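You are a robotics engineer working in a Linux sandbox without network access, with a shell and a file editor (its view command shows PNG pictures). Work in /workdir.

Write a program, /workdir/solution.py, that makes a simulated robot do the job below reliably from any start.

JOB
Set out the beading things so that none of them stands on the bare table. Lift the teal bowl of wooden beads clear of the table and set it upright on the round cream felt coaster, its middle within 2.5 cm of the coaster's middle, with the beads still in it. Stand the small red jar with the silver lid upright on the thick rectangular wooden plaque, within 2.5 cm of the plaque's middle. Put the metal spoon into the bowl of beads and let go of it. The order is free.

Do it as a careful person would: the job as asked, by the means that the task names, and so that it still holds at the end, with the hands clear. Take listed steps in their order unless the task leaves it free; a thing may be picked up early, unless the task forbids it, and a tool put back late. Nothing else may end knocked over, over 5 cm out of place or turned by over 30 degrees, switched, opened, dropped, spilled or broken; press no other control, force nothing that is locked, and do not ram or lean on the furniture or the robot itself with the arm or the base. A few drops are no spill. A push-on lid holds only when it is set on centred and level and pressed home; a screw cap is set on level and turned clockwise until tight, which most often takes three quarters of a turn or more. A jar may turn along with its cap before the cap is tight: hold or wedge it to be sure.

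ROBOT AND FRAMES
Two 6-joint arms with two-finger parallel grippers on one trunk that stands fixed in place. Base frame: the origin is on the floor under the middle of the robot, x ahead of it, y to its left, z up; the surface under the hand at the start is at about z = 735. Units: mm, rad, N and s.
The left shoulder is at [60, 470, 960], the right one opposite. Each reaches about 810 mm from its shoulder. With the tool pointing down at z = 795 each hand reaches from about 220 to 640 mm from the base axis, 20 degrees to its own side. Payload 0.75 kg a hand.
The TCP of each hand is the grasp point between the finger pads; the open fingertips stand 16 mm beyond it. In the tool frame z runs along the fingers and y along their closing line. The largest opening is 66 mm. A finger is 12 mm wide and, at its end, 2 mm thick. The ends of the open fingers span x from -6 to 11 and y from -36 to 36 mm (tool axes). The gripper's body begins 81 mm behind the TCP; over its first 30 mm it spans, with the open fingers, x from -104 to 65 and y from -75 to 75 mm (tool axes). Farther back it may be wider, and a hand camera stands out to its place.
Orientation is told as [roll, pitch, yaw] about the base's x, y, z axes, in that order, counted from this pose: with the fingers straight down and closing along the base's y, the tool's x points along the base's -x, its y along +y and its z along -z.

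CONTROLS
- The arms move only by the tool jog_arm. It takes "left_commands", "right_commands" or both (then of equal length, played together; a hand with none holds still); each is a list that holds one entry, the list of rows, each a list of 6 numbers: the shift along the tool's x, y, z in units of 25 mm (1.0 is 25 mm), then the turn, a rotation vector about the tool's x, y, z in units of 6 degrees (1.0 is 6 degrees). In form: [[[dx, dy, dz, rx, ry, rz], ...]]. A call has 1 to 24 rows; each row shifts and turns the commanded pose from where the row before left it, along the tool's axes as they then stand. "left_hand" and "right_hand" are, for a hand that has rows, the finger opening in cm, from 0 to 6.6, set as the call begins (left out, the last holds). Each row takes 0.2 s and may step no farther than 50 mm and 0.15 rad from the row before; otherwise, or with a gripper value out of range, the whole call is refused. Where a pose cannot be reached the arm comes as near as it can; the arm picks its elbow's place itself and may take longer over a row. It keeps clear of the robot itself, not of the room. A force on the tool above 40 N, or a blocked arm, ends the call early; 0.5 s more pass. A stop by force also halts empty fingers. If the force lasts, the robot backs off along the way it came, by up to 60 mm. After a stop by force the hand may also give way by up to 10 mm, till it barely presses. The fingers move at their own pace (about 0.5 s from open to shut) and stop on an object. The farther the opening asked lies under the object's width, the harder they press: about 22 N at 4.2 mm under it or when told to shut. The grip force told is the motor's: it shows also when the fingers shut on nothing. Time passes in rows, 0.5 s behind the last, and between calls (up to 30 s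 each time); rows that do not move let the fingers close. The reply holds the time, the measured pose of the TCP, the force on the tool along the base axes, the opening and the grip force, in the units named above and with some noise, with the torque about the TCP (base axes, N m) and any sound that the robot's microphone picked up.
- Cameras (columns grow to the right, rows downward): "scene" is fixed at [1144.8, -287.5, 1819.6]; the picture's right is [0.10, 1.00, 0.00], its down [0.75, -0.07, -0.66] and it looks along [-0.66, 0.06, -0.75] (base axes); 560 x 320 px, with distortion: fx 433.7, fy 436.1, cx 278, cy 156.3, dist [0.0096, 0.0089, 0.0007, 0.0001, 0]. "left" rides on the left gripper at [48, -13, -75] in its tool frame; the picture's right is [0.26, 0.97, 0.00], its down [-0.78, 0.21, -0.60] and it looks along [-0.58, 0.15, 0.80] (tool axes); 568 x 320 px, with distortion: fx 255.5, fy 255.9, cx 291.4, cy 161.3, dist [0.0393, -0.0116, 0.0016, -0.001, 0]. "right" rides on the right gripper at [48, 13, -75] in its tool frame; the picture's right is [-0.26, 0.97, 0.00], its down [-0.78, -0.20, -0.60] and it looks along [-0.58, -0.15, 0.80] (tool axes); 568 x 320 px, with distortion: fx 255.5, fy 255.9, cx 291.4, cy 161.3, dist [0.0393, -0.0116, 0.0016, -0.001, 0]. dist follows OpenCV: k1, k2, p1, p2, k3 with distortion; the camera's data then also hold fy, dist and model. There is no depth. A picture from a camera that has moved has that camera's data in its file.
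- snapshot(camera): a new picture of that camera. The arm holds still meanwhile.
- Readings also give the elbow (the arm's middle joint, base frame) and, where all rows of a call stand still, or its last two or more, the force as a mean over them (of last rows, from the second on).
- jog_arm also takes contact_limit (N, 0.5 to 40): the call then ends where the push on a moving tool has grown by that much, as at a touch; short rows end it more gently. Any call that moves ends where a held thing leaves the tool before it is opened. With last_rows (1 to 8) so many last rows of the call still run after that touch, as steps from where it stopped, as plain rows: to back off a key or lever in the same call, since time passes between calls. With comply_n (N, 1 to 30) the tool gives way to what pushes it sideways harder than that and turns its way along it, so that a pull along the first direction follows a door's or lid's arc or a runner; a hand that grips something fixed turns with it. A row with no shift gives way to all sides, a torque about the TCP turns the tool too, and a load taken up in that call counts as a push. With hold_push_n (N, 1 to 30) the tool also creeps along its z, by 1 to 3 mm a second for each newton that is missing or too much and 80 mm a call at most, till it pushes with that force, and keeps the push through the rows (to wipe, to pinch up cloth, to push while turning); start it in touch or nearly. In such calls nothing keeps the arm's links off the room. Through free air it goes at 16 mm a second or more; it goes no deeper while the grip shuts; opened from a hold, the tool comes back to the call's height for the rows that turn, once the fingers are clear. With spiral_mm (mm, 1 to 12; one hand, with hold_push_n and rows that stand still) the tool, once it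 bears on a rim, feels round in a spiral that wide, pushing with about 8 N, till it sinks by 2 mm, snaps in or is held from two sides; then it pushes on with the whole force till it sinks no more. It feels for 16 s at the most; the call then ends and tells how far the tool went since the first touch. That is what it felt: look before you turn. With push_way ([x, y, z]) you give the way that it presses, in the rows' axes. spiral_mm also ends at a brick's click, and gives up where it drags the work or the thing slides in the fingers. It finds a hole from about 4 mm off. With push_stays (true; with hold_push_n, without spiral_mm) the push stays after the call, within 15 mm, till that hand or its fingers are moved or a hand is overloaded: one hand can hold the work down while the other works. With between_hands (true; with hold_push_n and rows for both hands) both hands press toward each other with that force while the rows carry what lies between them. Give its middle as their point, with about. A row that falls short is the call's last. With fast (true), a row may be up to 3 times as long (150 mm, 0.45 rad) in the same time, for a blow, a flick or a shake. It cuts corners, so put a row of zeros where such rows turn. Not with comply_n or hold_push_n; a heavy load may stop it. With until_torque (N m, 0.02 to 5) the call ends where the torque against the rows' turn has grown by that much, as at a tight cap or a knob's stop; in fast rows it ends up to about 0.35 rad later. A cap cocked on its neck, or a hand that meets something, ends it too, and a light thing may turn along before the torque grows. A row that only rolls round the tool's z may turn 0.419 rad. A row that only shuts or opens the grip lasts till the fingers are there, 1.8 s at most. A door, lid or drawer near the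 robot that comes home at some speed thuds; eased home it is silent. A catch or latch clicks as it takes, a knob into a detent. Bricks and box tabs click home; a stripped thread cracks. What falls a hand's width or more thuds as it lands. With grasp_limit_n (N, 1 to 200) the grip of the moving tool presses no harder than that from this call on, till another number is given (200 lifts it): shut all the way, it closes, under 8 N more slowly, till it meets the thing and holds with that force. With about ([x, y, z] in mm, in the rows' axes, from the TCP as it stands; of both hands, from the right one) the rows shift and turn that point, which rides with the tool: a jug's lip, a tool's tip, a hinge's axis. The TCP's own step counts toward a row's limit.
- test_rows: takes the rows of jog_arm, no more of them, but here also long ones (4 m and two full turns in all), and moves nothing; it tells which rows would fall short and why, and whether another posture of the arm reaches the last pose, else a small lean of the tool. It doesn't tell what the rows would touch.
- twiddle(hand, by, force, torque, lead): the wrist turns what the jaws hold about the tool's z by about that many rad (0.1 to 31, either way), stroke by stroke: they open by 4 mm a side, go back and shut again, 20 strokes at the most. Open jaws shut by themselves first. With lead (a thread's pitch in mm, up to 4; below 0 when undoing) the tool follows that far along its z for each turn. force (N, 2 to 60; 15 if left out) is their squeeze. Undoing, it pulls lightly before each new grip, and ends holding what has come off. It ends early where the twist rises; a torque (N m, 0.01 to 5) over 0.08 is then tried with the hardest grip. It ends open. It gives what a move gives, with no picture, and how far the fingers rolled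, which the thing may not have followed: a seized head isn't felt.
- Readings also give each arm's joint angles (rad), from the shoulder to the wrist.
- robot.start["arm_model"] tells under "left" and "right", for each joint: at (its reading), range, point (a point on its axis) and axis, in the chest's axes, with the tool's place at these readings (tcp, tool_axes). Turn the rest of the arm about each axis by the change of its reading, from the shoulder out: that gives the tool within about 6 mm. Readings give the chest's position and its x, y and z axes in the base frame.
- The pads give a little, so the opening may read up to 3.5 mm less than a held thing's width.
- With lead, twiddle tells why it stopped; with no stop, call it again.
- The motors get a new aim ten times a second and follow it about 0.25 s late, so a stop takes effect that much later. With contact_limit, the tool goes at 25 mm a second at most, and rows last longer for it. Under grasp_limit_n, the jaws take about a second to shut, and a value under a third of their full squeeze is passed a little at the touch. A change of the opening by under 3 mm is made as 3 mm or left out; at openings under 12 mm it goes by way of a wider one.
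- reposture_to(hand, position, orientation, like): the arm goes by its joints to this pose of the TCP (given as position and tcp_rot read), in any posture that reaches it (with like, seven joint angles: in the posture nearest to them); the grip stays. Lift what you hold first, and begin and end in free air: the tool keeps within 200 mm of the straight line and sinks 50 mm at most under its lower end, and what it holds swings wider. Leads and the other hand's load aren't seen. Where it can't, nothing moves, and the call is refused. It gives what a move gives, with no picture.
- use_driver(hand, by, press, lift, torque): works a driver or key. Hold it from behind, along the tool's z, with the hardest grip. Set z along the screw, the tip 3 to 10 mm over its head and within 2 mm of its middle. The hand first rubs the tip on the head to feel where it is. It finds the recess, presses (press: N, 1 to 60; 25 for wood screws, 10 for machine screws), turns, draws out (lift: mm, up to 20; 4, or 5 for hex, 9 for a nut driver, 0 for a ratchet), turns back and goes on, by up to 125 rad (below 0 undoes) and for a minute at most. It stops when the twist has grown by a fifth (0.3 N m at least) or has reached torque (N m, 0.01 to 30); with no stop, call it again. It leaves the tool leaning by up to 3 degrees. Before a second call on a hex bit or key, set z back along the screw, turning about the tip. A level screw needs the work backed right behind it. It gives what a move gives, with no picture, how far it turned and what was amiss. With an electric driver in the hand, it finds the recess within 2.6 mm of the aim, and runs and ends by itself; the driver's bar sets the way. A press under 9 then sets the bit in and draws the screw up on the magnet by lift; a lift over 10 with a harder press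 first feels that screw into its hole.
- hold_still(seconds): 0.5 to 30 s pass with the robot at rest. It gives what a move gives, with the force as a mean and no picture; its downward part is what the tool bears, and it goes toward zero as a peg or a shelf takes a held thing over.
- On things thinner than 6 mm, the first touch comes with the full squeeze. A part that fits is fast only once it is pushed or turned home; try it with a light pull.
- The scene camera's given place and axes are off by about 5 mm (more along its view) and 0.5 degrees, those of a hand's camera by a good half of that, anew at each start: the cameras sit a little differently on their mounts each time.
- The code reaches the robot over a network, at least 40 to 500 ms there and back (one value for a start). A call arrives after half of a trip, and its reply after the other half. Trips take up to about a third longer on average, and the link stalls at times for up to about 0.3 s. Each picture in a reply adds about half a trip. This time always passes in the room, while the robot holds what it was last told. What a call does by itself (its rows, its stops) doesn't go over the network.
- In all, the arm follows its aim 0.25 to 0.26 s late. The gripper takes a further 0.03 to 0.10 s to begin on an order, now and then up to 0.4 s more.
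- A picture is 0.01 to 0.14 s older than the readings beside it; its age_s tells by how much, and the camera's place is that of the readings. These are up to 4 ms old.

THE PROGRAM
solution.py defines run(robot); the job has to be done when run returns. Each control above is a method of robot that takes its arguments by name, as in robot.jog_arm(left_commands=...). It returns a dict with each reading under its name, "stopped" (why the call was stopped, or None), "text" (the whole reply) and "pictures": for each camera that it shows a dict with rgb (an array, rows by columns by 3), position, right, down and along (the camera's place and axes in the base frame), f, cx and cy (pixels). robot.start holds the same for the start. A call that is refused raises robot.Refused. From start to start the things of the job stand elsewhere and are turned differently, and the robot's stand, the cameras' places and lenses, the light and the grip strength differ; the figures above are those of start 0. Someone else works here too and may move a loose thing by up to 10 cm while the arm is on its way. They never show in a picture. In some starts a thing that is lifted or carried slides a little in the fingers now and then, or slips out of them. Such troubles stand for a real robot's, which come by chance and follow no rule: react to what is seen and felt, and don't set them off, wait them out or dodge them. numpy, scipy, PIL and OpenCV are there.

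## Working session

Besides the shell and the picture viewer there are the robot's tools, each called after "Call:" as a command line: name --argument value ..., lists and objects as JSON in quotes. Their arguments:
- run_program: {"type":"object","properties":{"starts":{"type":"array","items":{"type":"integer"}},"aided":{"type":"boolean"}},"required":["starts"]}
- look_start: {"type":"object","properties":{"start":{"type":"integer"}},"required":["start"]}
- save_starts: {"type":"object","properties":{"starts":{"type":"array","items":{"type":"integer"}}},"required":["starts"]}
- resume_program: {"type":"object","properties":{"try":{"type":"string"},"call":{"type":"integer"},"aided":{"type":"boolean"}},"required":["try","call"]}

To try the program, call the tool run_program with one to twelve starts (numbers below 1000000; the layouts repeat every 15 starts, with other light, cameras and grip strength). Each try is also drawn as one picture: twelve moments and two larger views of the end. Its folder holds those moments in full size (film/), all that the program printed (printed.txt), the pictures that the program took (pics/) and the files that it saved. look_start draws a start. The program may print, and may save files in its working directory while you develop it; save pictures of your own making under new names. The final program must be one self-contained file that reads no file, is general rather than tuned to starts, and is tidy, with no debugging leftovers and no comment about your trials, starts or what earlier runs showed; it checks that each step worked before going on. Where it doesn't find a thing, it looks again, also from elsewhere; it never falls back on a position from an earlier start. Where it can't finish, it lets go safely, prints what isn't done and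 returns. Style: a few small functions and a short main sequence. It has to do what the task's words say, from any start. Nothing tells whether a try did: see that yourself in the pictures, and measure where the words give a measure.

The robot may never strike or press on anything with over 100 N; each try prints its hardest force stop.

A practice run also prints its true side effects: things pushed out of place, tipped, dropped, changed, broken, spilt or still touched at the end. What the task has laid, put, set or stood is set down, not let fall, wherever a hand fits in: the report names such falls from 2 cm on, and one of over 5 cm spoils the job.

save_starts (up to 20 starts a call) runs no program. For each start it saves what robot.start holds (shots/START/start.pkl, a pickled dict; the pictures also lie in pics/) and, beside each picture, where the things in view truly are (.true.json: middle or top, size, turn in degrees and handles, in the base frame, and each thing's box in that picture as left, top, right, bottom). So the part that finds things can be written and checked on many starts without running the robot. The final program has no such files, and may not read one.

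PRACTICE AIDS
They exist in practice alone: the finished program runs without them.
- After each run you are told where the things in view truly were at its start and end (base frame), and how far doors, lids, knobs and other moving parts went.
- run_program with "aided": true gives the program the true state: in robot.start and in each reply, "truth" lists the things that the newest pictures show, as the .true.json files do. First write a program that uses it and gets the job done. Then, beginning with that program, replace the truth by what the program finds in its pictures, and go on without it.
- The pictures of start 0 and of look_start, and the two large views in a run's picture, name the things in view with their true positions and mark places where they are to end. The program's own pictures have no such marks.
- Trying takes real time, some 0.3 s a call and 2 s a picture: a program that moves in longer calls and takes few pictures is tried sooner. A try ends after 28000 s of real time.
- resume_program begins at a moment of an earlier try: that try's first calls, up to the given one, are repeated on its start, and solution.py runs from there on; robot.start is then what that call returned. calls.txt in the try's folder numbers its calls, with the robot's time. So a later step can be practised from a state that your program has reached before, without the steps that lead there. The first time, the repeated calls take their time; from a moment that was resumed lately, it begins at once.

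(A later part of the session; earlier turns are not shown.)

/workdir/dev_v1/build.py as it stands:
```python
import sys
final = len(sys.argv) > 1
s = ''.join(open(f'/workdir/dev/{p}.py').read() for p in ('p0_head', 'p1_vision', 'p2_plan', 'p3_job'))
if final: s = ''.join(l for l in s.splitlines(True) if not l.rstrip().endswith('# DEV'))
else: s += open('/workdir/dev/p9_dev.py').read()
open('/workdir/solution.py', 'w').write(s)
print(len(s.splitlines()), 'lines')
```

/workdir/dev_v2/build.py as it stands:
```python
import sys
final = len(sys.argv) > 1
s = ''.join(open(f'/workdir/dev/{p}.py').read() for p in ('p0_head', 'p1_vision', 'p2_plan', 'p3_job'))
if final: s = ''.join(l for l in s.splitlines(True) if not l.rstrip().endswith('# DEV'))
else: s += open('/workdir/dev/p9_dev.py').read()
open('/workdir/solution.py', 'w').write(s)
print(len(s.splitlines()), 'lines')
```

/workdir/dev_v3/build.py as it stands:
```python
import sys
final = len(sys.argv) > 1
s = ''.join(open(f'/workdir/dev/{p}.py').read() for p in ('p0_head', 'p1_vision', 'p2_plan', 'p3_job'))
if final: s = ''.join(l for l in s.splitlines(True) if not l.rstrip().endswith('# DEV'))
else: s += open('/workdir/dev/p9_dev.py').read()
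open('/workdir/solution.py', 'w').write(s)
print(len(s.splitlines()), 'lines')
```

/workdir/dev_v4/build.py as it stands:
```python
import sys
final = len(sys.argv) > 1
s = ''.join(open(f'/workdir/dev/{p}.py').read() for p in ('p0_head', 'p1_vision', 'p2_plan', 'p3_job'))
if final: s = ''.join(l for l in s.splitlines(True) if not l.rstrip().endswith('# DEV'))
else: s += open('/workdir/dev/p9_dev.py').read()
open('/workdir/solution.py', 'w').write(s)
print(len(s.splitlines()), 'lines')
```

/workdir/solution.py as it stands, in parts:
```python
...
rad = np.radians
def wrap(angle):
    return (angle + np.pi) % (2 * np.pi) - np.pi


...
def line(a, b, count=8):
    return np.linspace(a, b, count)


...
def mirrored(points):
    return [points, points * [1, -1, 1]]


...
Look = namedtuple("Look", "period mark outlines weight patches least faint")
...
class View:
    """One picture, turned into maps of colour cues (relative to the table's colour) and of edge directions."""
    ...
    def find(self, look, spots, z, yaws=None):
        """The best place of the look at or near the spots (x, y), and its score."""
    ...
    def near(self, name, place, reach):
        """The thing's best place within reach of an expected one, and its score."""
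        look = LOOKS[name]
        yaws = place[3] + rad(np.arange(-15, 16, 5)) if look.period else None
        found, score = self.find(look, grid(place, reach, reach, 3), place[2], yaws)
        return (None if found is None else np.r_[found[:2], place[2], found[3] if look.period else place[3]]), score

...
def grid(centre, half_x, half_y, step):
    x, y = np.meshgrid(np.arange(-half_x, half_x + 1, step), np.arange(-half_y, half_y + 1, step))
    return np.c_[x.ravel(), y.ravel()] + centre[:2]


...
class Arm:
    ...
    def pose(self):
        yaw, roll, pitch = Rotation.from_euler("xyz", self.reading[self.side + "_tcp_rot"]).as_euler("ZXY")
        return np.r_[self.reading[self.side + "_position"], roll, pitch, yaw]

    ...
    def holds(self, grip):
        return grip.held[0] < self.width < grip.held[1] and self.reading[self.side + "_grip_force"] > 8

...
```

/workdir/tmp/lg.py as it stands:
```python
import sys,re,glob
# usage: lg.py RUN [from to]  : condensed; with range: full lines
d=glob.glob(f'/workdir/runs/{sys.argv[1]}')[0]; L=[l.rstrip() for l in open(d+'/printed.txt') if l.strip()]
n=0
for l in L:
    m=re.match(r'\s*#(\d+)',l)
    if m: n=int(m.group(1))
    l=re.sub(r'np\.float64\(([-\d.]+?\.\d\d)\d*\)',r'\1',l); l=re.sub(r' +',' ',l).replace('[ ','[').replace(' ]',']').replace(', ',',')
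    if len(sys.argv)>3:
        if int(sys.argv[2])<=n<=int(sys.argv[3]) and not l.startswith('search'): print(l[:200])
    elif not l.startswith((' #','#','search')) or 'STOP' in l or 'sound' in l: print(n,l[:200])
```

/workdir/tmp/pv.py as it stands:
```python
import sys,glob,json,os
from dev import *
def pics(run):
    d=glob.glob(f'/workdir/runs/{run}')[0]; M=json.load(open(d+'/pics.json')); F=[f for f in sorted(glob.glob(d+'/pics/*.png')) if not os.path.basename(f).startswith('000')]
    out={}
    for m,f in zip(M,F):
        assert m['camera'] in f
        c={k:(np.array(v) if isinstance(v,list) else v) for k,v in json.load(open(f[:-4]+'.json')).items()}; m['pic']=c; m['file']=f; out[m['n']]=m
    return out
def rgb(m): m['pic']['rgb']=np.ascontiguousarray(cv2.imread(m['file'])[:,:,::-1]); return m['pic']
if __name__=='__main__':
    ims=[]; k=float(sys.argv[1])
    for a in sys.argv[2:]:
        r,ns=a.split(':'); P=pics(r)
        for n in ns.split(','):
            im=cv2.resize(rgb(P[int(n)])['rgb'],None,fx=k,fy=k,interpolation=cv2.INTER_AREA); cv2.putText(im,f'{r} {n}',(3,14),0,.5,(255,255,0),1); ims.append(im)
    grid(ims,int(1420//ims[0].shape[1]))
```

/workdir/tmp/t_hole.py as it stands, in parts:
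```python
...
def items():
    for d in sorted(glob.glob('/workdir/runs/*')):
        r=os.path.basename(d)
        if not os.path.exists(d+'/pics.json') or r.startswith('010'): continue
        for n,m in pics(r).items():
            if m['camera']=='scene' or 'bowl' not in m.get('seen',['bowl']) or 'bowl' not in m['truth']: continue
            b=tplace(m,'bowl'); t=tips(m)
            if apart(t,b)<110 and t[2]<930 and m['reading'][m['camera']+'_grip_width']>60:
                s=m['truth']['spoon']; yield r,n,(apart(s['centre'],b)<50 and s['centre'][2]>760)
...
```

```bash
cd /workdir; python tmp/lg.py 024_start104 1 75 | cut -c1-220
```

```text
 #1 l t6.5 n16 [381.6,292.0,1038.6] [-7 -9 -10] F [14.5,-6.7,6.2] w 65.9 0.2
 #2 l t10.4 n16 [330.4,447.2,1068.2] [-1 -25 -19] F [11.6,-0.8,7.2] w 65.9 0.0
 #3 r t14.4 n16 [355.8,-350.4,1097.7] [6 -10 10] F [10.1,4.8,6.5] w 65.9 0.0
 #4 r t18.3 n16 [330.5,-444.3,1068.5] [1 -25 20] F [9.4,1.1,6.4] w 65.9 0.0
#5 snap scene {'bowl': (264,133,763,0),'coaster': (342,-192,741,0),'jar': (377,-299,768,0),'plaque': (585,-165,743,0),'spoon': (593,-9,742,0)}
plan jar right 2.1 [5.74 0. 41.14] [0. -22.5 0. 30. 15.] None off [0. 0. 0. 0.]
 #6 r t24.0 n16 [547.4,-180.7,854.7] [-1 -8 15] F [-17.3,-10.0,0.6] w 65.9 0.1
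#7 snap right
sight plaque [589.13 -165.43 735. 1.09] 1.07 err [4.1 -0.4] z 0.0 tyaw -115.0
 #8 r t28.5 n16 [337.5,-321.0,879.9] [0 -5 30] F [10.5,6.6,-1.6] w 65.9 0.1
#9 snap right
sight jar [382.06 -296.55 735. 0.] 0.87 err [5.1 2.5] z 0.0 tyaw 57.0
 #10 r t30.4 n4 [347.3,-318.3,843.8] [0 -10 30] F [1.2,1.6,5.0] w 65.9 0.1
 #11 r t31.3 n1 [344.1,-319.4,832.1] [0 -8 30] F [-3.6,-1.4,2.8] w 65.9 0.0
#12 snap right
sight jar [380.75 -295.27 735. 0.] 1.02 err [3.7 3.7] z 0.0 tyaw 57.0
 #13 r t33.3 n4 [343.6,-319.4,830.7] [0 -8 30] F [-2.9,-2.6,3.3] w 65.9 0.1
 #14 r t35.0 n5 [386.2,-292.4,835.8] [0 -22 30] F [-2.6,-3.1,5.5] w 65.9 0.0
 #15 r t35.9 n1 [388.4,-291.5,833.1] [0 -23 30] F [2.2,1.0,6.7] w 65.9 0.0
 #16 r t36.8 n1 [387.1,-291.3,830.2] [0 -23 30] F [2.4,0.6,5.9] w 65.9 0.1
 #17 r t37.7 n1 [385.9,-291.9,827.6] [0 -23 30] F [1.5,0.8,6.4] w 65.9 0.0
 #18 r t38.6 n1 [385.7,-291.8,823.8] [0 -23 30] F [-1.6,0.3,4.8] w 65.9 0.1
 #19 r t39.5 n1 [385.7,-292.1,821.0] [0 -23 30] F [2.5,-0.7,6.5] w 65.9 0.1
 #20 r t40.4 n1 [385.6,-292.7,818.1] [0 -23 30] F [2.3,1.4,6.0] w 65.9 0.1
 #21 r t41.3 n1 [385.8,-292.9,814.6] [0 -23 30] F [1.2,0.8,6.5] w 65.9 0.0
 #22 r t42.2 n1 [386.1,-292.8,813.0] [0 -23 30] F [2.5,0.5,6.4] w 65.9 0.0
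 #23 r t43.2 n1 [385.7,-293.0,810.3] [0 -23 30] F [2.2,0.7,6.8] w 65.9 0.1
 #24 r t44.4 n1 [384.7,-291.9,806.5] [0 -22 30] F [-3.0,0.3,4.4] w 65.9 0.1
 #25 r t45.3 n1 [384.5,-292.1,803.6] [0 -22 30] F [-1.3,0.7,5.9] w 65.9 0.0
 #26 r t46.7 n1 [385.2,-294.0,799.7] [0 -22 30] F [-3.4,-3.0,3.9] w 65.9 0.0
 #27 r t47.6 n1 [386.6,-293.0,797.1] [0 -22 30] F [-0.5,-1.0,5.8] w 65.9 0.0
 #28 r t48.5 n1 [387.5,-292.2,795.1] [0 -23 30] F [3.1,1.0,6.1] w 65.9 0.0
 #29 r t49.4 n1 [386.1,-292.4,791.9] [0 -22 30] F [2.1,0.5,7.1] w 65.9 0.1
 #30 r t50.3 n1 [386.0,-292.1,788.8] [0 -23 30] F [3.2,0.2,6.1] w 65.9 0.1
 #31 r t51.2 n1 [385.8,-292.3,785.3] [0 -22 30] F [0.2,0.8,5.9] w 65.9 0.1
 #32 r t52.2 n1 [385.7,-292.3,782.3] [0 -22 30] F [1.5,0.8,6.0] w 65.9 0.1
 #33 r t53.1 n1 [385.0,-292.5,778.4] [0 -22 30] F [-0.9,-0.7,6.2] w 65.9 0.1
 #34 r t54.1 n1 [385.5,-292.2,775.9] [0 -22 30] F [2.3,0.5,7.0] w 65.9 0.1
lower [19. 15.8 12.7 9.2 6.2 2.3 -0.2] [6.1 5.9 6. 6.2 7.] 6.1 21
grasp jar [385.72 -292.4 776.14 0. -0.39 0.52] [-0.22 0.2 -0.24 0. 0. 0.]
 #35 r t55.8 n4 [386.4,-292.3,775.6] [0 -23 29] F [-1.3,-2.5,4.1] w 46.1 32.8 HELD jar [14. -4. 2.] tilt 0
 #36 r t57.5 n5 [378.1,-295.9,817.1] [0 -20 30] F [-1.2,-1.5,-10.7] w 46.1 33.1 HELD jar [14. -3. 2.] tilt 2
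 #37 r t58.6 n2 [385.6,-291.8,828.5] [0 -22 30] F [0.1,0.8,-9.4] w 46.1 32.9 HELD jar [14. -4. 2.] tilt 1
 #38 r t62.4 n16 [553.6,-193.2,848.4] [0 -25 18] F [8.0,5.1,0.6] w 0.0 25.5 HELD jar [148. -8. 28.] tilt 89 STOP stopped in row 13 (right hand): the held thing left the tool; the commanded pose is now
Trying again: stopped in row 13 (right hand): the held thing left the tool; the commanded pose is now the measured one
 #39 r t64.3 n4 [552.8,-193.9,847.7] [0 -24 18] F [3.8,1.9,0.8] w 65.9 0.1
 #40 r t68.2 n16 [330.8,-446.1,1070.2] [1 -26 20] F [9.7,0.7,3.7] w 65.9 0.0
#41 snap scene {'bowl': (264,133,763,0),'coaster': (342,-192,741,0),'jar': (439,-239,761,89),'plaque': (587,-164,743,0),'spoon': (593,-9,742,0)}
plan jar right 1.6 [5.74 0. 41.14] [0. -22.5 0. 330. 30.] None off [-0.21 -0.3 0. 0.]
 #42 r t73.4 n16 [548.2,-189.9,851.7] [0 -7 30] F [-16.8,-10.0,-0.1] w 65.9 0.0
#43 snap right
sight plaque [590.8 -166.61 735. 1.07] 1.11 err [3.8 -2.6] z 0.0 tyaw -116.0
 #44 r t77.8 n16 [392.5,-208.0,875.9] [-1 -5 -30] F [12.9,10.2,-3.1] w 65.9 0.0
 #45 r t78.8 n1 [391.6,-208.9,885.4] [0 -6 -30] F [12.8,9.7,-1.7] w 65.9 0.0
#46 snap right
sight jar [426.37 -223.9 735. 0.] 0.41 err [-12.6 15.1] z 11.0 tyaw 157.0
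Trying again: the jar is not where it should be
 #47 r t83.2 n16 [382.8,-341.9,1000.3] [7 -12 -5] F [11.9,5.1,1.4] w 65.9 0.1
 #48 r t87.1 n16 [329.3,-449.3,1073.6] [1 -26 20] F [9.5,1.6,4.7] w 65.9 0.0
#49 snap scene {'bowl': (264,133,763,0),'coaster': (342,-192,741,0),'jar': (439,-239,761,89),'plaque': (587,-164,743,0),'spoon': (593,-9,742,0)}
plan jar right 1.5 [5.74 0. 41.14] [0. -22.5 0. 15. 30.] None off [0.03 -1.22 0. 0.]
 #50 r t92.4 n16 [548.9,-190.5,852.6] [0 -7 30] F [-17.2,-10.5,0.4] w 65.9 0.1
#51 snap right
sight plaque [593.71 -161.63 735. 1.04] 1.09 err [6.7 2.4] z 0.0 tyaw -116.0
 #52 r t96.9 n16 [392.0,-241.6,877.4] [-1 -5 15] F [13.0,8.1,-2.8] w 65.9 0.1
#53 snap right
sight jar [443.96 -237.7 735. 0.] 0.41 err [5. 1.3] z 11.0 tyaw 157.0
Trying again: the jar is not where it should be
 #54 r t101.2 n16 [326.9,-447.9,1072.9] [1 -26 19] F [9.3,0.3,5.2] w 65.9 0.0
#55 snap scene {'bowl': (264,133,763,0),'coaster': (342,-192,741,0),'jar': (439,-239,761,89),'plaque': (587,-164,743,0),'spoon': (593,-9,742,0)}
 #56 l t106.3 n16 [328.1,172.1,1069.1] [0 5 -26] F [-12.9,13.4,-11.2] w 65.9 0.1
#57 snap scene {'bowl': (264,133,763,0),'coaster': (342,-192,741,0),'jar': (439,-239,761,89),'plaque': (587,-164,743,0),'spoon': (593,-9,742,0)}
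#58 snap left
 #59 l t111.1 n16 [334.2,444.0,1068.0] [0 -24 -20] F [11.3,-0.3,8.0] w 65.9 0.0
plan jar right 1.6 [5.74 0. 41.14] [0. -22.5 0. 75. 30.] None off [0.87 -0.43 0. 0.]
 #60 r t115.3 n16 [549.0,-189.5,849.6] [0 -7 30] F [-17.7,-11.2,-1.0] w 65.9 0.0
#61 snap right
sight plaque [591.04 -165.98 735. 1.07] 1.09 err [4. -2.] z 0.0 tyaw -116.0
 #62 r t119.8 n16 [424.6,-283.1,877.4] [1 -5 75] F [13.2,6.9,-3.7] w 65.9 0.0
#63 snap right
sight jar [436.5 -227.54 735. 0.] 0.4 err [-2.5 11.5] z 11.0 tyaw 157.0
Trying again: the jar is not where it should be
 #64 r t124.2 n16 [328.9,-450.0,1072.3] [1 -26 20] F [9.1,0.9,4.8] w 65.9 0.1
#65 snap scene {'bowl': (264,133,763,0),'coaster': (342,-192,741,0),'jar': (439,-239,761,89),'plaque': (587,-164,743,0),'spoon': (593,-9,742,0)}
 #66 l t129.3 n16 [358.9,318.5,1091.6] [-8 -9 -8] F [-11.8,5.9,-10.6] w 65.9 0.2
 #67 l t133.4 n16 [328.5,171.9,1071.9] [0 4 3] F [-12.0,13.2,-10.1] w 65.9 0.0
#68 snap scene {'bowl': (264,133,763,0),'coaster': (342,-192,741,0),'jar': (439,-239,761,89),'plaque': (587,-164,743,0),'spoon': (593,-9,742,0)}
#69 snap left
 #70 l t138.6 n16 [363.8,316.4,1084.9] [-8 -8 -8] F [13.2,-6.9,8.8] w 65.9 0.1
 #71 l t142.5 n16 [331.9,443.8,1068.2] [-1 -24 -20] F [11.4,-0.7,9.1] w 65.9 0.0
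 #72 r t146.5 n16 [327.5,-171.3,1070.6] [0 5 42] F [-10.2,-12.1,-8.0] w 65.9 0.0
#73 snap scene {'bowl': (264,133,763,0),'coaster': (342,-192,741,0),'jar': (439,-239,761,89),'plaque': (587,-164,743,0),'spoon': (593,-9,742,0)}
#74 snap right
 #75 r t151.7 n16 [332.8,-444.6,1068.4] [1 -24 20] F [9.3,-0.8,6.4] w 65.9 0.1
plan jar right 2.5 [5.74 0. 41.14] [0. -22.5 0. 345. 0.] None off [0.85 -0.83 0. 0.]
```

```bash
cd /workdir; python tmp/lg.py 024_start102 104 200 | cut -c1-190 | grep -v "n1 .*w 4[89]\|n1 .*w 50" | head -90
```

```text
lower [21.8 18. 15.2 10.4 6.4 3.4 -0.5] [6.5 4.9 5.2 5.4 4.7] 5.1 28
grasp bowl [311.58 -3.08 778. -0.28 0. 2.36] [-0.08 -2.02 -0.5 0.01 0. 0.]
 #109 r t136.2 n4 [312.6,-4.6,777.1] [-16 0 135] F [-7.8,-15.7,5.0] w 3.6 25.8 HELD bowl [-12. -59. 30.] tilt 2
 #110 r t137.8 n5 [308.7,-12.5,803.3] [-13 1 135] F [-0.9,-0.5,-12.9] w 3.6 26.1 HELD bowl [-12. -60. 30.] tilt 1
 #111 r t138.9 n3 [311.7,-5.3,831.0] [-16 0 135] F [3.0,7.3,-10.3] w 3.6 25.9 HELD bowl [-12. -60. 31.] tilt 2
 #112 r t143.1 n16 [356.6,-102.2,839.6] [-16 -2 81] F [0.3,0.3,-0.6] w 0.0 20.4 HELD bowl [-47. -25. 89.] tilt 0 STOP stopped in row 15 (right hand): the held thing left the tool; the comman
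Trying again: stopped in row 15 (right hand): the held thing left the tool; the commanded pose is now the measured one
 #113 r t143.9 n1 [355.8,-103.8,839.5] [-16 -1 81] F [-1.7,-2.2,-6.1] w 0.0 20.1 HELD bowl [-49. -26. 89.] tilt 0
 #114 r t144.7 n1 [354.5,-105.9,840.3] [-16 -1 81] F [-0.5,-2.6,-8.4] w 0.0 19.9 HELD bowl [-53. -28. 89.] tilt 0
 #115 r t145.4 n1 [354.5,-104.0,846.4] [-16 -1 81] F [-0.8,-1.5,-9.7] w 0.0 20.1 HELD bowl [-50. -26. 95.] tilt 0
 #116 r t147.2 n4 [355.5,-103.2,849.0] [-16 -1 81] F [-0.4,-2.1,-8.3] w 65.7 0.0
 #117 r t151.1 n16 [332.9,-448.1,1070.9] [2 -26 19] F [11.1,1.9,4.7] w 65.7 0.1
#118 snap scene {'bowl': (413,-61,763,0),'coaster': (390,-291,741,0),'jar': (598,-270,784,0),'plaque': (597,-267,743,0),'spoon': (526,-5,742,0)}
plan bowl right 0.7 [0. -64. 43.] [16. 0. 0. 15. 0.] None off [1.76 -3.87 0. 0.]
 #119 r t156.2 n16 [360.2,-340.7,852.0] [23 6 3] F [-11.2,-2.9,2.8] w 65.7 0.1
#120 snap right
sight coaster [384.84 -294.01 735. 0.44] 0.89 err [-5.2 -3.] z 0.0 tyaw 22.0
 #121 r t160.3 n16 [405.0,-122.0,886.5] [20 7 17] F [-15.8,-11.8,-1.4] w 65.7 0.0
#122 snap right
sight bowl [411.11 -66.95 735. 0.] 0.96 err [-1.9 -5.9] z 0.0 tyaw -81.0
 #123 r t162.2 n5 [401.2,-109.7,840.6] [24 6 18] F [4.2,3.0,6.7] w 65.7 0.1
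 #124 r t163.0 n1 [398.3,-111.2,835.0] [24 6 18] F [4.0,2.4,4.1] w 65.7 0.1
#125 snap right
sight bowl [413.65 -66.41 735. 0.] 0.94 err [0.7 -5.4] z 0.0 tyaw -81.0
 #126 r t164.7 n4 [397.6,-111.4,834.4] [24 6 18] F [3.3,1.2,5.2] w 49.5 0.1
 #127 r t166.1 n4 [422.6,-129.8,826.6] [16 2 15] F [-9.3,-5.7,-0.3] w 49.5 0.0
 #128 r t167.1 n2 [428.7,-129.1,830.6] [16 1 15] F [-4.9,-3.5,-2.7] w 49.5 0.1
lower [17.5 15.5 11.7 9.1 5.1 1.8 -3.] [4.4 5.9 6.4 4. 4.6] 5.1 24
grasp bowl [430.22 -128.23 778. 0.28 0. 0.26] [-1.82 -1.87 -3. -0.01 0.01 -0.]
 #152 r t187.3 n4 [429.7,-127.1,776.5] [16 0 14] F [-5.4,-4.0,5.2] w 6.9 26.0 HELD bowl [3. 58. 31.] tilt 0
 #153 r t188.9 n5 [422.2,-134.2,802.4] [14 3 15] F [-1.3,-1.0,-11.9] w 6.0 26.1 HELD bowl [4. 57. 36.] tilt 7
 #154 r t190.1 n3 [428.9,-127.0,830.1] [16 0 15] F [-1.1,-1.5,-11.6] w 6.0 26.1 HELD bowl [3. 57. 36.] tilt 6
 #155 r t193.9 n16 [386.0,-350.7,833.5] [18 0 0] F [14.6,3.3,-7.3] w 6.0 26.4 HELD bowl [5. 54. 36.] tilt 4
 #156 r t194.7 n1 [385.2,-357.6,831.0] [17 -1 0] F [12.7,2.3,-5.3] w 6.0 25.6 HELD bowl [4. 55. 36.] tilt 6
#157 snap scene {'bowl': (381,-296,812,6),'coaster': (390,-291,741,0),'jar': (598,-270,784,0),'plaque': (597,-267,743,0),'spoon': (526,-5,742,0)}
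 #158 r t195.8 n1 [386.5,-358.1,830.6] [16 -1 0] F [8.3,2.3,-2.1] w 6.0 26.6 HELD bowl [5. 54. 35.] tilt 6
 #159 r t196.6 n1 [386.1,-358.7,830.5] [16 -1 0] F [-0.8,-1.0,0.5] w 6.0 26.5 HELD bowl [5. 54. 36.] tilt 6
 #160 r t197.5 n1 [387.0,-358.9,830.2] [16 -1 0] F [1.1,0.5,2.5] w 6.0 25.8 HELD bowl [5. 54. 36.] tilt 6
 #161 r t198.3 n1 [385.7,-359.0,827.2] [16 -1 0] F [-1.9,-0.7,2.2] w 6.0 26.0 HELD bowl [4. 54. 36.] tilt 6
 #162 r t199.1 n1 [385.2,-358.9,823.9] [16 0 0] F [-3.0,-1.9,3.2] w 6.0 26.0 HELD bowl [4. 54. 35.] tilt 6
 #163 r t199.8 n1 [384.2,-357.3,820.9] [16 0 0] F [-1.8,-0.9,4.1] w 6.0 25.7 HELD bowl [5. 54. 35.] tilt 6
 #164 r t200.6 n1 [383.8,-357.7,818.1] [16 0 0] F [-4.8,-1.3,3.2] w 6.0 26.0 HELD bowl [5. 54. 35.] tilt 6
 #165 r t201.4 n1 [383.9,-358.3,814.7] [16 0 0] F [-5.2,-1.1,3.4] w 6.0 25.7 HELD bowl [5. 55. 36.] tilt 6
 #166 r t202.3 n1 [386.8,-357.2,813.1] [16 -1 0] F [0.6,-0.4,3.4] w 6.0 25.8 HELD bowl [5. 54. 36.] tilt 6
 #167 r t203.1 n1 [386.8,-358.0,810.5] [16 0 0] F [2.7,0.9,4.6] w 6.0 26.2 HELD bowl [5. 54. 36.] tilt 6
 #168 r t203.9 n1 [386.3,-357.9,807.6] [16 0 0] F [3.7,-0.2,5.0] w 6.0 25.9 HELD bowl [5. 54. 36.] tilt 6
 #169 r t204.7 n1 [385.3,-358.2,804.5] [16 0 0] F [1.7,-0.5,2.9] w 6.0 26.1 HELD bowl [5. 54. 36.] tilt 6
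 #170 r t205.5 n1 [385.0,-358.5,801.1] [16 0 0] F [4.1,-0.7,3.9] w 6.0 26.2 HELD bowl [5. 55. 35.] tilt 6
 #171 r t206.3 n1 [385.1,-358.4,798.4] [16 0 0] F [1.4,-1.0,5.0] w 6.0 26.2 HELD bowl [4. 55. 36.] tilt 6
 #172 r t207.1 n1 [386.2,-358.3,796.7] [16 0 0] F [2.6,-0.5,7.7] w 6.0 26.3 HELD bowl [5. 55. 35.] tilt 6
 #173 r t207.9 n1 [386.4,-357.7,794.1] [16 0 0] F [0.5,-0.2,6.9] w 6.0 25.8 HELD bowl [5. 55. 34.] tilt 4
 #174 r t208.7 n1 [386.1,-357.5,791.1] [16 0 0] F [3.1,0.3,7.1] w 6.0 26.6 HELD bowl [6. 56. 32.] tilt 2
 #175 r t209.5 n1 [386.4,-357.7,789.4] [16 0 0] F [5.0,-0.7,7.7] w 6.0 26.2 HELD bowl [7. 56. 31.] tilt 1
 #176 r t210.3 n1 [386.9,-358.0,787.1] [16 0 0] F [4.6,-0.4,10.4] w 6.0 26.1 HELD bowl [7. 56. 31.] tilt 0
 #177 r t211.1 n1 [386.6,-359.2,786.0] [16 0 0] F [1.0,-4.2,20.1] w 6.0 26.1 HELD bowl [8. 57. 32.] tilt 0
lower [8.4 6.7 4.1 1.1 -0.6 -2.9 -4.] [6.9 7.1 7.7 10.4 20.1] 4.8 21
put bowl [384.84 -358.01 790. 0.28 0. -0.] [1.76 -1.19 -4. -0. -0.01 -0.]
 #178 r t212.7 n4 [383.4,-358.5,780.8] [16 0 0] F [0.2,-0.6,4.2] w 50.4 0.0
 #191 r t223.6 n3 [360.4,-339.0,866.6] [22 6 2] F [-1.2,-0.1,-10.0] w 50.4 0.0
#192 snap right
sight bowl [378.44 -296.63 747. 0.] 0.87 err [-0.6 -0.6] z 0.0 tyaw -88.0
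 #193 r t225.5 n4 [360.5,-338.0,868.1] [22 6 3] F [3.1,0.8,-8.8] w 66.0 0.0
 #194 r t229.5 n16 [328.9,-446.4,1069.5] [1 -25 20] F [3.6,1.2,-7.1] w 66.0 0.1
#195 snap scene {'bowl': (379,-296,775,0),'coaster': (390,-291,741,0),'jar': (598,-270,784,0),'plaque': (597,-267,743,0),'spoon': (526,-5,742,0)}
plan spoon right 4.1 [-35.26 0.87 14.12] [-8. -27. 0. 83.9 15.] None off [0.18 -3.45 0. 0.]
 #196 r t234.7 n16 [338.1,-306.1,880.1] [-6 -8 19] F [0.4,-1.2,6.7] w 66.0 0.1
 #197 r t235.7 n2 [333.4,-303.6,869.4] [-6 -6 19] F [2.0,1.3,6.6] w 66.0 0.1
#198 snap right
sight bowl [374.52 -303.82 747. 0.] 0.98 err [-4.5 -7.8] z 0.0 tyaw -88.0
 #199 r t239.8 n16 [495.7,-86.2,849.8] [-5 -16 85] F [-17.5,-14.2,0.3] w 66.0 0.0
 #200 r t240.7 n1 [499.4,-81.9,856.8] [-5 -17 86] F [-13.7,-12.3,1.0] w 66.0 0.1
```

```bash
cd /workdir; python tmp/lg.py 024_start102 222 320 | cut -c1-190 | grep -v "n1 .*w 3[0-3]\." | head -90
```

```text
lower [14.9 13.7 10. 4.8 4.3 4.3 4.4] [5.1 5. 9.5 11.4 13.9] 5.300000000000001 20
 #226 r t262.8 n4 [518.3,-45.4,755.3] [-9 -27 83] F [1.2,0.7,-0.6] w 21.3 0.2 STOP stopped in row 1 (right hand): the force on the tool passed its limit at 40 N (the readings are from after 
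 #227 r t264.4 n4 [517.8,-45.4,755.1] [-9 -27 83] F [2.6,2.0,-1.3] w 14.4 0.0
 #228 r t265.2 n1 [517.7,-45.6,755.1] [-9 -27 83] F [2.5,2.5,-1.1] w 14.4 0.1
grasp spoon [516.3 -46.21 749.12 -0.14 -0.47 1.38] [1.4 0.61 5.98 -0. -0.01 -0.]
 #229 r t266.8 n4 [517.2,-45.5,755.0] [-9 -27 83] F [2.2,0.9,0.0] w 6.9 25.6 HELD spoon [-30. 4. 30.] tilt 2
 #230 r t268.5 n5 [514.8,-47.9,792.2] [-8 -26 82] F [13.6,10.2,-8.6] w 0.0 6.1
 #231 r t269.4 n2 [515.0,-47.9,793.9] [-8 -26 83] F [4.5,4.5,1.8] w 0.0 19.0 HELD spoon [-7. 11. 60.] tilt 13 STOP stopped in row 1 (right hand): the held thing left the tool; the commanded 
Trying again: stopped in row 1 (right hand): the held thing left the tool; the commanded pose is now the measured one
 #232 r t270.2 n1 [514.2,-48.8,793.3] [-8 -26 83] F [0.1,-0.2,-3.8] w 0.0 19.1 HELD spoon [-8. 10. 60.] tilt 13
 #233 r t271.0 n1 [512.2,-50.3,792.2] [-7 -25 82] F [-4.1,-2.4,-6.3] w 0.0 19.4 HELD spoon [-11. 8. 60.] tilt 13
 #234 r t271.8 n1 [510.8,-50.2,793.2] [-7 -25 82] F [-2.3,-0.9,-8.6] w 0.0 18.7 HELD spoon [-11. 6. 61.] tilt 13
 #235 r t272.7 n1 [513.3,-49.2,800.8] [-7 -26 82] F [1.7,1.5,-9.0] w 0.0 18.4 HELD spoon [-6. 10. 67.] tilt 13
 #236 r t273.5 n1 [515.0,-48.6,808.7] [-8 -26 83] F [9.6,6.8,-7.4] w 0.0 18.1 HELD spoon [-1. 13. 74.] tilt 13
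 #237 r t274.3 n1 [515.3,-48.5,816.9] [-8 -26 83] F [6.6,6.0,-7.8] w 0.0 18.2 HELD spoon [3. 14. 81.] tilt 13
 #238 r t275.1 n1 [514.3,-48.5,821.9] [-8 -26 83] F [3.6,4.1,-8.0] w 0.0 18.1 HELD spoon [5. 13. 85.] tilt 13
 #239 r t276.1 n1 [513.7,-49.1,827.1] [-8 -26 82] F [-1.5,-1.6,-9.7] w 0.0 18.7 HELD spoon [6. 13. 91.] tilt 13
 #240 r t276.9 n1 [514.1,-47.9,836.4] [-8 -26 83] F [2.5,2.3,-8.7] w 0.0 18.7 HELD spoon [12. 15. 98.] tilt 13
 #241 r t277.8 n1 [514.1,-48.3,840.9] [-8 -26 83] F [-1.4,-0.8,-9.2] w 0.0 18.3 HELD spoon [14. 16. 102.] tilt 13
 #242 r t278.6 n1 [514.1,-48.0,847.7] [-8 -26 83] F [-1.8,-1.8,-9.5] w 0.0 19.0 HELD spoon [17. 16. 108.] tilt 13
 #243 r t280.3 n4 [515.0,-47.5,850.3] [-8 -26 83] F [-2.1,-1.4,-8.6] w 65.7 0.0
 #244 r t285.0 n20 [328.4,-447.4,1077.7] [1 -28 20] F [10.6,1.1,5.5] w 65.7 0.1
#245 snap scene {'bowl': (379,-296,775,0),'coaster': (390,-291,741,0),'jar': (598,-270,784,0),'plaque': (597,-267,743,0),'spoon': (517,-15,742,13)}
plan spoon right 2.7 [-22.94 1. 15.07] [-8. -18. 0. 81.84 45.] None off [-0.43 -4.88 0. 0.]
 #246 r t290.6 n16 [345.7,-322.8,867.4] [-6 2 47] F [-9.5,-6.0,1.5] w 65.7 0.0
#247 snap right
sight bowl [372.15 -303.52 747. 0.] 0.93 err [-6.9 -7.5] z 0.0 tyaw -88.0
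 #248 r t294.9 n16 [492.9,-79.0,858.7] [-6 -9 82] F [-18.6,-17.6,-0.6] w 65.7 0.0
#249 snap right
sight spoon [512.82 -21.86 735. 1.36] 1.39 err [-4.2 -6.9] z 3.0 tyaw 80.0
 #250 r t296.9 n5 [499.8,-60.0,811.3] [-7 -12 80] F [-1.3,-1.7,3.5] w 65.7 0.0
#251 snap right
sight spoon [514.43 -16.32 735. 1.38] 1.34 err [-2.6 -1.3] z 3.0 tyaw 80.0
 #252 r t298.9 n4 [499.1,-59.0,808.7] [-7 -12 80] F [-6.0,-5.4,2.8] w 31.8 0.1
 #253 r t299.9 n2 [505.9,-41.6,807.1] [-8 -17 81] F [-17.3,-16.4,3.1] w 31.8 0.1
lower [10.2 7.7 6.1 3.9 2.5 2.4 2.4] [4.9 5.1 7.5 9.7 11.1] 4.9 22
 #275 r t318.4 n4 [509.0,-36.9,753.7] [-9 -18 81] F [1.4,1.4,12.9] w 14.4 1.3
 #276 r t319.2 n1 [509.0,-36.9,753.7] [-9 -18 81] F [2.6,0.9,12.4] w 14.4 1.9
grasp spoon [509.1 -38.66 750.07 -0.14 -0.31 1.38] [-0.1 1.76 3.63 -0. -0.01 -0.01]
 #277 r t320.8 n4 [509.6,-36.2,753.4] [-8 -19 81] F [-7.1,-7.4,10.1] w 6.0 26.0 HELD spoon [-19. 3. 18.] tilt 12
 #278 r t322.4 n5 [502.4,-42.7,771.9] [-7 -16 81] F [7.4,7.3,-7.8] w 6.0 26.0 HELD spoon [-19. 3. 18.] tilt 10
 #279 r t323.8 n4 [507.8,-38.2,803.8] [-8 -18 81] F [-2.1,-0.7,-8.9] w 6.0 26.0 HELD spoon [-18. 3. 17.] tilt 11
 #280 r t327.6 n16 [445.8,-196.5,878.9] [-6 -8 65] F [15.7,12.3,-3.6] w 6.0 26.4 HELD spoon [-17. 3. 17.] tilt 13
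 #281 r t331.4 n16 [345.4,-325.9,853.4] [-7 2 48] F [11.4,8.4,-4.4] w 6.0 26.3 HELD spoon [-13. 2. 17.] tilt 25
 #282 r t332.3 n1 [346.2,-329.4,853.8] [-8 2 47] F [3.0,2.2,1.2] w 6.0 26.3 HELD spoon [-14. 2. 17.] tilt 26
 #283 r t333.1 n1 [343.3,-332.3,847.4] [-8 4 47] F [-1.2,-1.2,3.6] w 6.0 25.8 HELD spoon [-13. 2. 17.] tilt 28
#284 snap scene {'bowl': (379,-296,775,0),'coaster': (390,-291,741,0),'jar': (598,-270,784,0),'plaque': (597,-267,743,0),'spoon': (352,-324,829,28)}
 #285 r t334.3 n1 [342.3,-332.7,844.5] [-7 4 47] F [2.5,0.9,6.2] w 6.0 26.3 HELD spoon [-14. 2. 17.] tilt 28
 #286 r t335.1 n1 [342.8,-332.5,841.8] [-7 4 47] F [1.7,1.9,6.2] w 6.0 26.8 HELD spoon [-13. 2. 18.] tilt 28
 #287 r t335.9 n1 [343.0,-332.9,838.8] [-8 4 47] F [2.9,0.6,6.1] w 6.0 26.2 HELD spoon [-13. 3. 18.] tilt 28
 #288 r t336.7 n1 [342.9,-332.2,835.1] [-8 4 47] F [3.8,0.7,7.1] w 6.0 26.1 HELD spoon [-14. 3. 17.] tilt 28
 #289 r t337.5 n1 [343.0,-331.5,832.5] [-8 4 47] F [2.9,0.5,6.5] w 6.0 25.9 HELD spoon [-13. 2. 17.] tilt 28
 #290 r t338.3 n1 [342.9,-331.4,829.3] [-8 4 47] F [2.8,1.3,6.8] w 6.0 25.4 HELD spoon [-13. 2. 17.] tilt 28
 #291 r t339.1 n1 [342.9,-331.5,826.5] [-8 4 47] F [3.1,1.2,6.9] w 6.0 25.9 HELD spoon [-13. 2. 17.] tilt 28
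 #292 r t339.9 n1 [342.4,-331.0,823.1] [-7 4 47] F [1.4,2.2,7.1] w 6.0 25.6 HELD spoon [-14. 2. 17.] tilt 28
 #293 r t340.7 n1 [341.9,-330.8,820.5] [-7 4 47] F [2.7,2.7,6.2] w 6.0 25.7 HELD spoon [-13. 2. 17.] tilt 27
 #294 r t341.5 n1 [342.8,-331.8,817.4] [-8 4 47] F [2.3,1.3,7.4] w 6.0 26.0 HELD spoon [-13. 2. 17.] tilt 28
 #295 r t342.3 n1 [343.3,-332.4,814.0] [-8 4 47] F [3.4,1.0,7.8] w 6.0 25.7 HELD spoon [-13. 3. 17.] tilt 28
 #296 r t343.1 n1 [343.1,-330.9,811.6] [-7 4 48] F [2.1,2.6,6.5] w 6.0 26.1 HELD spoon [-13. 2. 18.] tilt 27
 #297 r t343.9 n1 [343.0,-330.8,809.0] [-7 4 48] F [0.5,0.0,8.6] w 6.0 26.0 HELD spoon [-13. 2. 18.] tilt 28
 #298 r t344.7 n1 [343.7,-330.6,807.1] [-7 4 48] F [2.3,2.1,11.2] w 6.0 26.0 HELD spoon [-13. 3. 18.] tilt 28
 #299 r t345.5 n1 [344.5,-330.3,805.0] [-8 4 47] F [2.9,2.5,12.4] w 6.0 25.7 HELD spoon [-13. 3. 18.] tilt 28
 #300 r t346.3 n1 [343.5,-330.7,802.2] [-8 4 47] F [2.8,3.1,12.1] w 6.0 26.1 HELD spoon [-13. 3. 15.] tilt 24
lower [9.8 6.4 4. 1.4 -0.5 -2.6 -5.4] [6.5 8.6 11.2 12.4 12.1] 7.1 17
put spoon [342.71 -331.54 807.57 -0.13 0.07 0.84] [0.79 0.84 -5.37 -0. -0.01 -0.]
 #301 r t347.9 n4 [342.3,-332.0,799.1] [-8 4 47] F [2.4,1.0,7.5] w 31.8 0.1
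 #311 r t356.7 n4 [342.9,-331.3,851.2] [-8 4 48] F [1.1,0.4,-6.9] w 66.0 0.2
 #312 r t360.5 n16 [327.5,-448.0,1067.6] [1 -25 19] F [2.4,2.7,-9.1] w 66.0 0.0
#313 snap scene {'bowl': (368,-299,774,0),'coaster': (389,-290,741,0),'jar': (598,-270,784,0),'plaque': (597,-267,743,0),'spoon': (341,-323,791,28)}
 #314 r t365.7 n16 [400.8,-354.4,909.2] [19 6 47] F [-14.5,-2.0,-2.4] w 66.0 0.1
#315 snap right
peek 0.84 562
 #316 r t369.8 n16 [333.7,-444.8,1066.7] [1 -24 20] F [10.3,1.6,6.9] w 66.0 0.0
==============================================================================================================================================================================================
```

```bash
cd /workdir/tmp; grep -B1 "^peek" ../runs/024_start*/printed.txt | grep -v "^--" | cut -c9-80 | paste - - | cut -c1-140; cat dev.py | head -40
```

```text
024_start100/printed.txt-#316 snap right 	024_start100/printed.txt:peek 0.79 44 
024_start100/printed.txt-#334 snap right 	024_start100/printed.txt:peek 0.9 469 
024_start101/printed.txt-#248 snap right 	024_start101/printed.txt:peek 0.92 445 
024_start102/printed.txt-#315 snap right 	024_start102/printed.txt:peek 0.84 562 
024_start103/printed.txt-#242 snap right 	024_start103/printed.txt:peek 1.0 471 
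024_start105/printed.txt-#230 snap right 	024_start105/printed.txt:peek 0.93 707 
024_start107/printed.txt-#278 snap right 	024_start107/printed.txt:peek 0.96 0 
024_start107/printed.txt-#294 snap right 	024_start107/printed.txt:peek 0.95 0 
import pickle, numpy as np, cv2, json, sys
from scipy.spatial.transform import Rotation as Rot
def load(s): return pickle.load(open(f'/workdir/shots/{s}/start.pkl','rb'))
def truth(s):
    T={}
    for c in ('scene','left','right'):
        for t in json.load(open(f'/workdir/shots/{s}/pics/000_{c}.true.json'))['things']: T.setdefault(t['name'],t)
    return T
def proj(c,P):
    P=np.asarray(P,float); d=P-c['position']
    z=d@c['along']; x=d@c['right']/z; y=d@c['down']/z
    k1,k2,p1,p2,k3=c['dist']; r=x*x+y*y; g=1+r*(k1+r*(k2+r*k3))
    return np.stack([c['cx']+c['f']*(x*g+2*p1*x*y+p2*(r+2*x*x)),c['cy']+c['fy']*(y*g+p1*(r+2*y*y)+2*p2*x*y)],-1)
def outlines(T):
    a=np.linspace(0,2*np.pi,60); out=[]
    def circ(c,r,z): return np.c_[c[0]+r*np.cos(a),c[1]+r*np.sin(a),z+0*a]
    def rect(t,z):
        y=np.radians(t['yaw']); u=np.array([np.cos(y),np.sin(y)])*t['size'][0]/2; v=np.array([-np.sin(y),np.cos(y)])*t['size'][1]/2
        c=np.array(t['centre'][:2]); return np.array([list(c+i*u+j*v)+[z] for i,j in ((1,1),(1,-1),(-1,-1),(-1,1),(1,1))])
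    for n,t in T.items():
        if n=='wood bead bowl': out.append(circ(t['centre'],69,t['foot_top_z'][1]))
        if n=='wool coaster': out.append(circ(t['centre'],50,t['foot_top_z'][1]))
        if n=='bead jar': out+= [circ(t['centre'],26,z) for z in t['foot_top_z']]
        if n=='wooden plaque': out.append(rect(t,751))
        if n=='bead spoon': out.append(rect(t,t['centre'][2]))
        if 'basket' in n: out+= [circ(t['centre'],170,873)]
    return out
def draw(c,curves,k=1,col=(0,255,0)):
    im=cv2.resize(c['rgb'],None,fx=k,fy=k,interpolation=cv2.INTER_CUBIC)
    for P in curves:
        if ((P-c['position'])@c['along']).min()<20: continue
        uv=(proj(c,P)+.5)*k-.5
        if np.abs(uv).max()<3000: cv2.polylines(im,[(uv*16).round().astype(np.int32)],False,col,1,cv2.LINE_AA,4)
    return im
def grid(ims,n,path='/workdir/tmp/m.png'):
    h=max(i.shape[0] for i in ims); w=max(i.shape[1] for i in ims)
    ims=[np.pad(i,((0,h-i.shape[0]),(0,w-i.shape[1]),(0,0))) for i in ims]
    while len(ims)%n: ims.append(ims[0]*0)
    cv2.imwrite(path,np.vstack([np.hstack(ims[i:i+n]) for i in range(0,len(ims),n)])[:,:,::-1])
```

```bash
cd /workdir/tmp; python pv.py 1.2 024_start107:278,294 024_start100:316,334
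```

```text
(no output)
```

View /workdir/tmp/m.png

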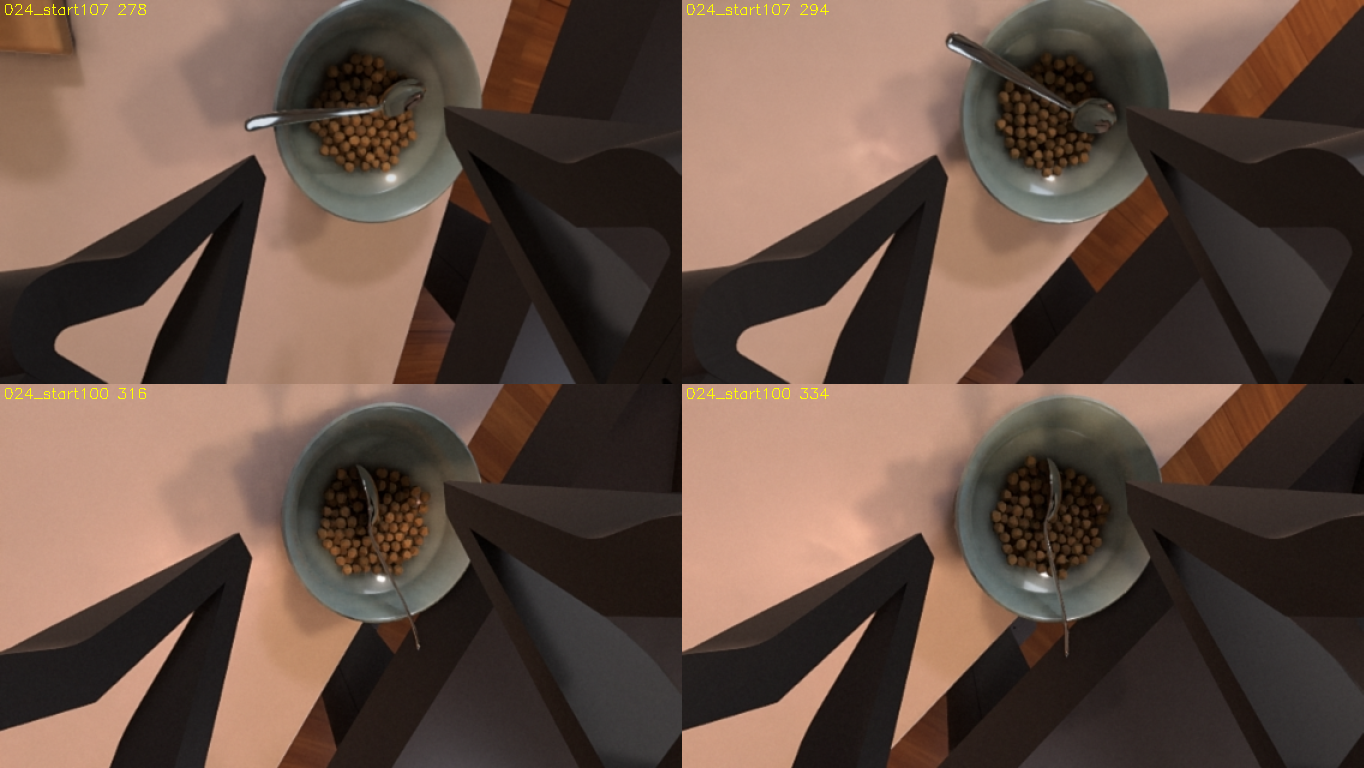

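```bash
cd /workdir; python dev/build.py; cat tmp/t_hole.py; cat > tmp/t_stem.py <<'E'
import sys,glob,os; sys.path.insert(0,'/workdir')
from pv import *
import solution as S
from solution import np,rad,Look,line,mirrored,View,Rotation
L=line((12,0,32),(-76,0,67),24)
looks={'two':Look(2*np.pi,None,mirrored(L+[0,2,0]),1.0,[],0,0),
 'one':Look(2*np.pi,None,[L],1.0,[],0,0),
 'one-':Look(2*np.pi,None,[L],1.0,[('wood',L,-0.3)],0,0),
 'thin':Look(2*np.pi,None,[L],1.0,[('thin',L[12:],0.3)],0,0)}
for d in sorted(glob.glob('/workdir/runs/0[12]*')):
    if not os.path.exists(d+'/pics.json'): continue
    try: P=pics(os.path.basename(d))
    except Exception as e: continue
    for n,m in P.items():
        T=m['truth']
        if m['camera']=='scene' or 'bowl' not in m['seen'] or 'spoon' not in T: continue
        s=m['camera']; r=m['reading']; b=np.array(T['bowl']['centre'])
        if s+'_position' not in r: continue
        p=np.array(r[s+'_position'])
        if np.hypot(*(p-b)[:2])>100 or p[2]-b[2]<95 or r[s+'_grip_force']>8: continue
        R=Rotation.from_euler('xyz',r[s+'_tcp_rot']).as_matrix()*[-1,1,-1]
        v=View(rgb(m),p+16*R[:,2]); bowl,sc=v.near('bowl',np.r_[b[:2],T['bowl']['foot_top_z'][0],0],30)
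        if sc<0.55: continue
        inb=np.hypot(*(np.array(T['spoon']['centre'])-b)[:2])<60
        out=[]
        for k,l in looks.items():
            f,q=v.find(l,S.grid(bowl,18,18,3),bowl[2],rad(np.arange(0,360,4))); out.append(f'{k} {q:.2f}'+(f'/{np.degrees(S.wrap(f[3]-rad(T["spoon"]["yaw"]))):.0f}' if inb else ''))
        print('POS' if inb else 'neg',d[-12:],n,*out,flush=True)
E
cd tmp; time python t_stem.py > o.txt; grep POS o.txt; for c in 5 7 9 11; do grep neg o.txt | sort -k$c,$c -rn | head -3; done; grep -c neg o.txt
```

```text
955 lines
from t_h import *
import os
from multiprocessing import Pool
def items():
    for d in sorted(glob.glob('/workdir/runs/*')):
        r=os.path.basename(d)
        if not os.path.exists(d+'/pics.json') or r.startswith('010'): continue
        for n,m in pics(r).items():
            if m['camera']=='scene' or 'bowl' not in m.get('seen',['bowl']) or 'bowl' not in m['truth']: continue
            b=tplace(m,'bowl'); t=tips(m)
            if apart(t,b)<110 and t[2]<930 and m['reading'][m['camera']+'_grip_width']>60:
                s=m['truth']['spoon']; yield r,n,(apart(s['centre'],b)<50 and s['centre'][2]>760)
def one(a):
    r,n,full=a; m=pics(r)[n]; v=view(m); b=tplace(m,'bowl')
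    b2,sc=v.find(LOOKS['bowl'],grid(b,30,30,3),b[2]); b[:2]=b2[:2]
    A=v.covered_beads(b); im=v.camera['rgb'].copy(); cx=int(v.camera['cx'])
    for d in (-60,60): cv2.line(im,(cx+d,0),(cx+d,320),(255,255,0))
    im=np.ascontiguousarray(im[:200,cx-110:cx+110])
    cv2.putText(im,f'{r[1:3]}/{r[9:]} {n} {A}',(1,190),0,.45,(255,255,0),1)
    return A,im,sc
if __name__=='__main__':
    cv2.setNumThreads(1); I=list(items()); Rs=Pool(2).map(one,I)
    pos=sorted([r for r,i in zip(Rs,I) if i[2]],key=lambda r:r[0]); neg=sorted([r for r,i in zip(Rs,I) if not i[2]],key=lambda r:-r[0])
    print('pos',[r[0] for r in pos]); print('neg',len(neg),[r[0] for r in neg])
    dev.grid([r[1] for r in pos[:12]+neg[:12]],6)
POS /011_start10 204 two 0.64/-7 one 0.72/-3 one- 0.73/-4 thin 1.00/-4
POS /012_start14 308 two 0.46/3 one 0.56/3 one- 0.56/3 thin 0.76/-5
POS /012_start22 298 two 0.60/9 one 0.68/6 one- 0.66/7 thin 0.92/18
POS s/012_start4 163 two 0.62/1 one 0.71/-4 one- 0.70/-4 thin 0.96/-4
POS s/012_start4 169 two 0.68/5 one 0.75/1 one- 0.74/8 thin 1.02/9
POS s/012_start4 240 two 0.58/-4 one 0.70/-5 one- 0.70/-5 thin 0.94/-5
POS /013_start14 298 two 0.67/-8 one 0.74/-4 one- 0.73/-4 thin 0.98/-4
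POS s/013_start3 648 two 0.49/-4 one 0.57/9 one- 0.56/9 thin 0.88/172
POS /013_start58 261 two 0.62/5 one 0.77/5 one- 0.76/5 thin 0.95/5
POS /013_start58 275 two 0.37/-150 one 0.41/-142 one- 0.38/2 thin 0.79/-153
POS /013_start58 288 two 0.49/2 one 0.59/2 one- 0.55/-0 thin 0.86/4
POS /013_start58 301 two 0.29/-2 one 0.45/-148 one- 0.33/0 thin 0.69/-150
POS /013_start58 315 two 0.30/-7 one 0.42/-150 one- 0.47/-155 thin 0.80/-154
POS /013_start58 328 two 0.50/2 one 0.58/-1 one- 0.56/-0 thin 0.86/5
POS /014_start49 375 two 0.33/-1 one 0.46/-8 one- 0.46/-8 thin 0.83/173
POS s/014_start5 516 two 0.68/-0 one 0.81/-9 one- 0.80/-9 thin 1.01/-9
POS s/014_start7 375 two 0.62/9 one 0.75/1 one- 0.70/2 thin 0.98/1
POS s/014_start8 247 two 0.63/-11 one 0.70/-12 one- 0.71/-12 thin 0.99/-12
POS 024_start100 316 two 0.29/10 one 0.43/10 one- 0.41/11 thin 0.61/11
POS 024_start100 334 two 0.50/-167 one 0.58/10 one- 0.55/11 thin 0.87/-167
POS 024_start101 248 two 0.58/6 one 0.63/8 one- 0.60/8 thin 0.89/9
POS 024_start102 315 two 0.52/-179 one 0.84/-115 one- 0.84/-115 thin 0.70/-13
POS 024_start103 242 two 0.40/3 one 0.62/3 one- 0.55/2 thin 0.84/4
POS 024_start105 230 two 0.46/3 one 0.50/5 one- 0.49/4 thin 0.68/-9
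POS 024_start107 278 two 0.67/-4 one 0.71/-2 one- 0.70/-1 thin 1.00/-2
POS 024_start107 289 two 0.66/1 one 0.72/-0 one- 0.68/-2 thin 0.98/0
POS 024_start107 294 two 0.54/-4 one 0.72/-0 one- 0.69/1 thin 0.95/0
neg s/013_start5 100 two 0.56 one 0.91 one- 0.90 thin 0.80
neg /014_start14 82 two 0.53 one 0.89 one- 0.89 thin 0.82
neg s/013_start3 264 two 0.52 one 0.87 one- 0.88 thin 0.84
neg s/013_start5 100 two 0.56 one 0.91 one- 0.90 thin 0.80
neg s/014_start5 227 two 0.49 one 0.89 one- 0.88 thin 0.88
neg 024_start100 80 two 0.50 one 0.89 one- 0.89 thin 0.89
neg s/013_start5 100 two 0.56 one 0.91 one- 0.90 thin 0.80
neg 024_start100 80 two 0.50 one 0.89 one- 0.89 thin 0.89
neg /014_start14 82 two 0.53 one 0.89 one- 0.89 thin 0.82
neg 024_start100 80 two 0.50 one 0.89 one- 0.89 thin 0.89
neg s/014_start5 227 two 0.49 one 0.89 one- 0.88 thin 0.88
neg /013_start49 223 two 0.52 one 0.86 one- 0.88 thin 0.87
40
real	0m41.209s
user	0m40.363s
sys	0m0.167s
```

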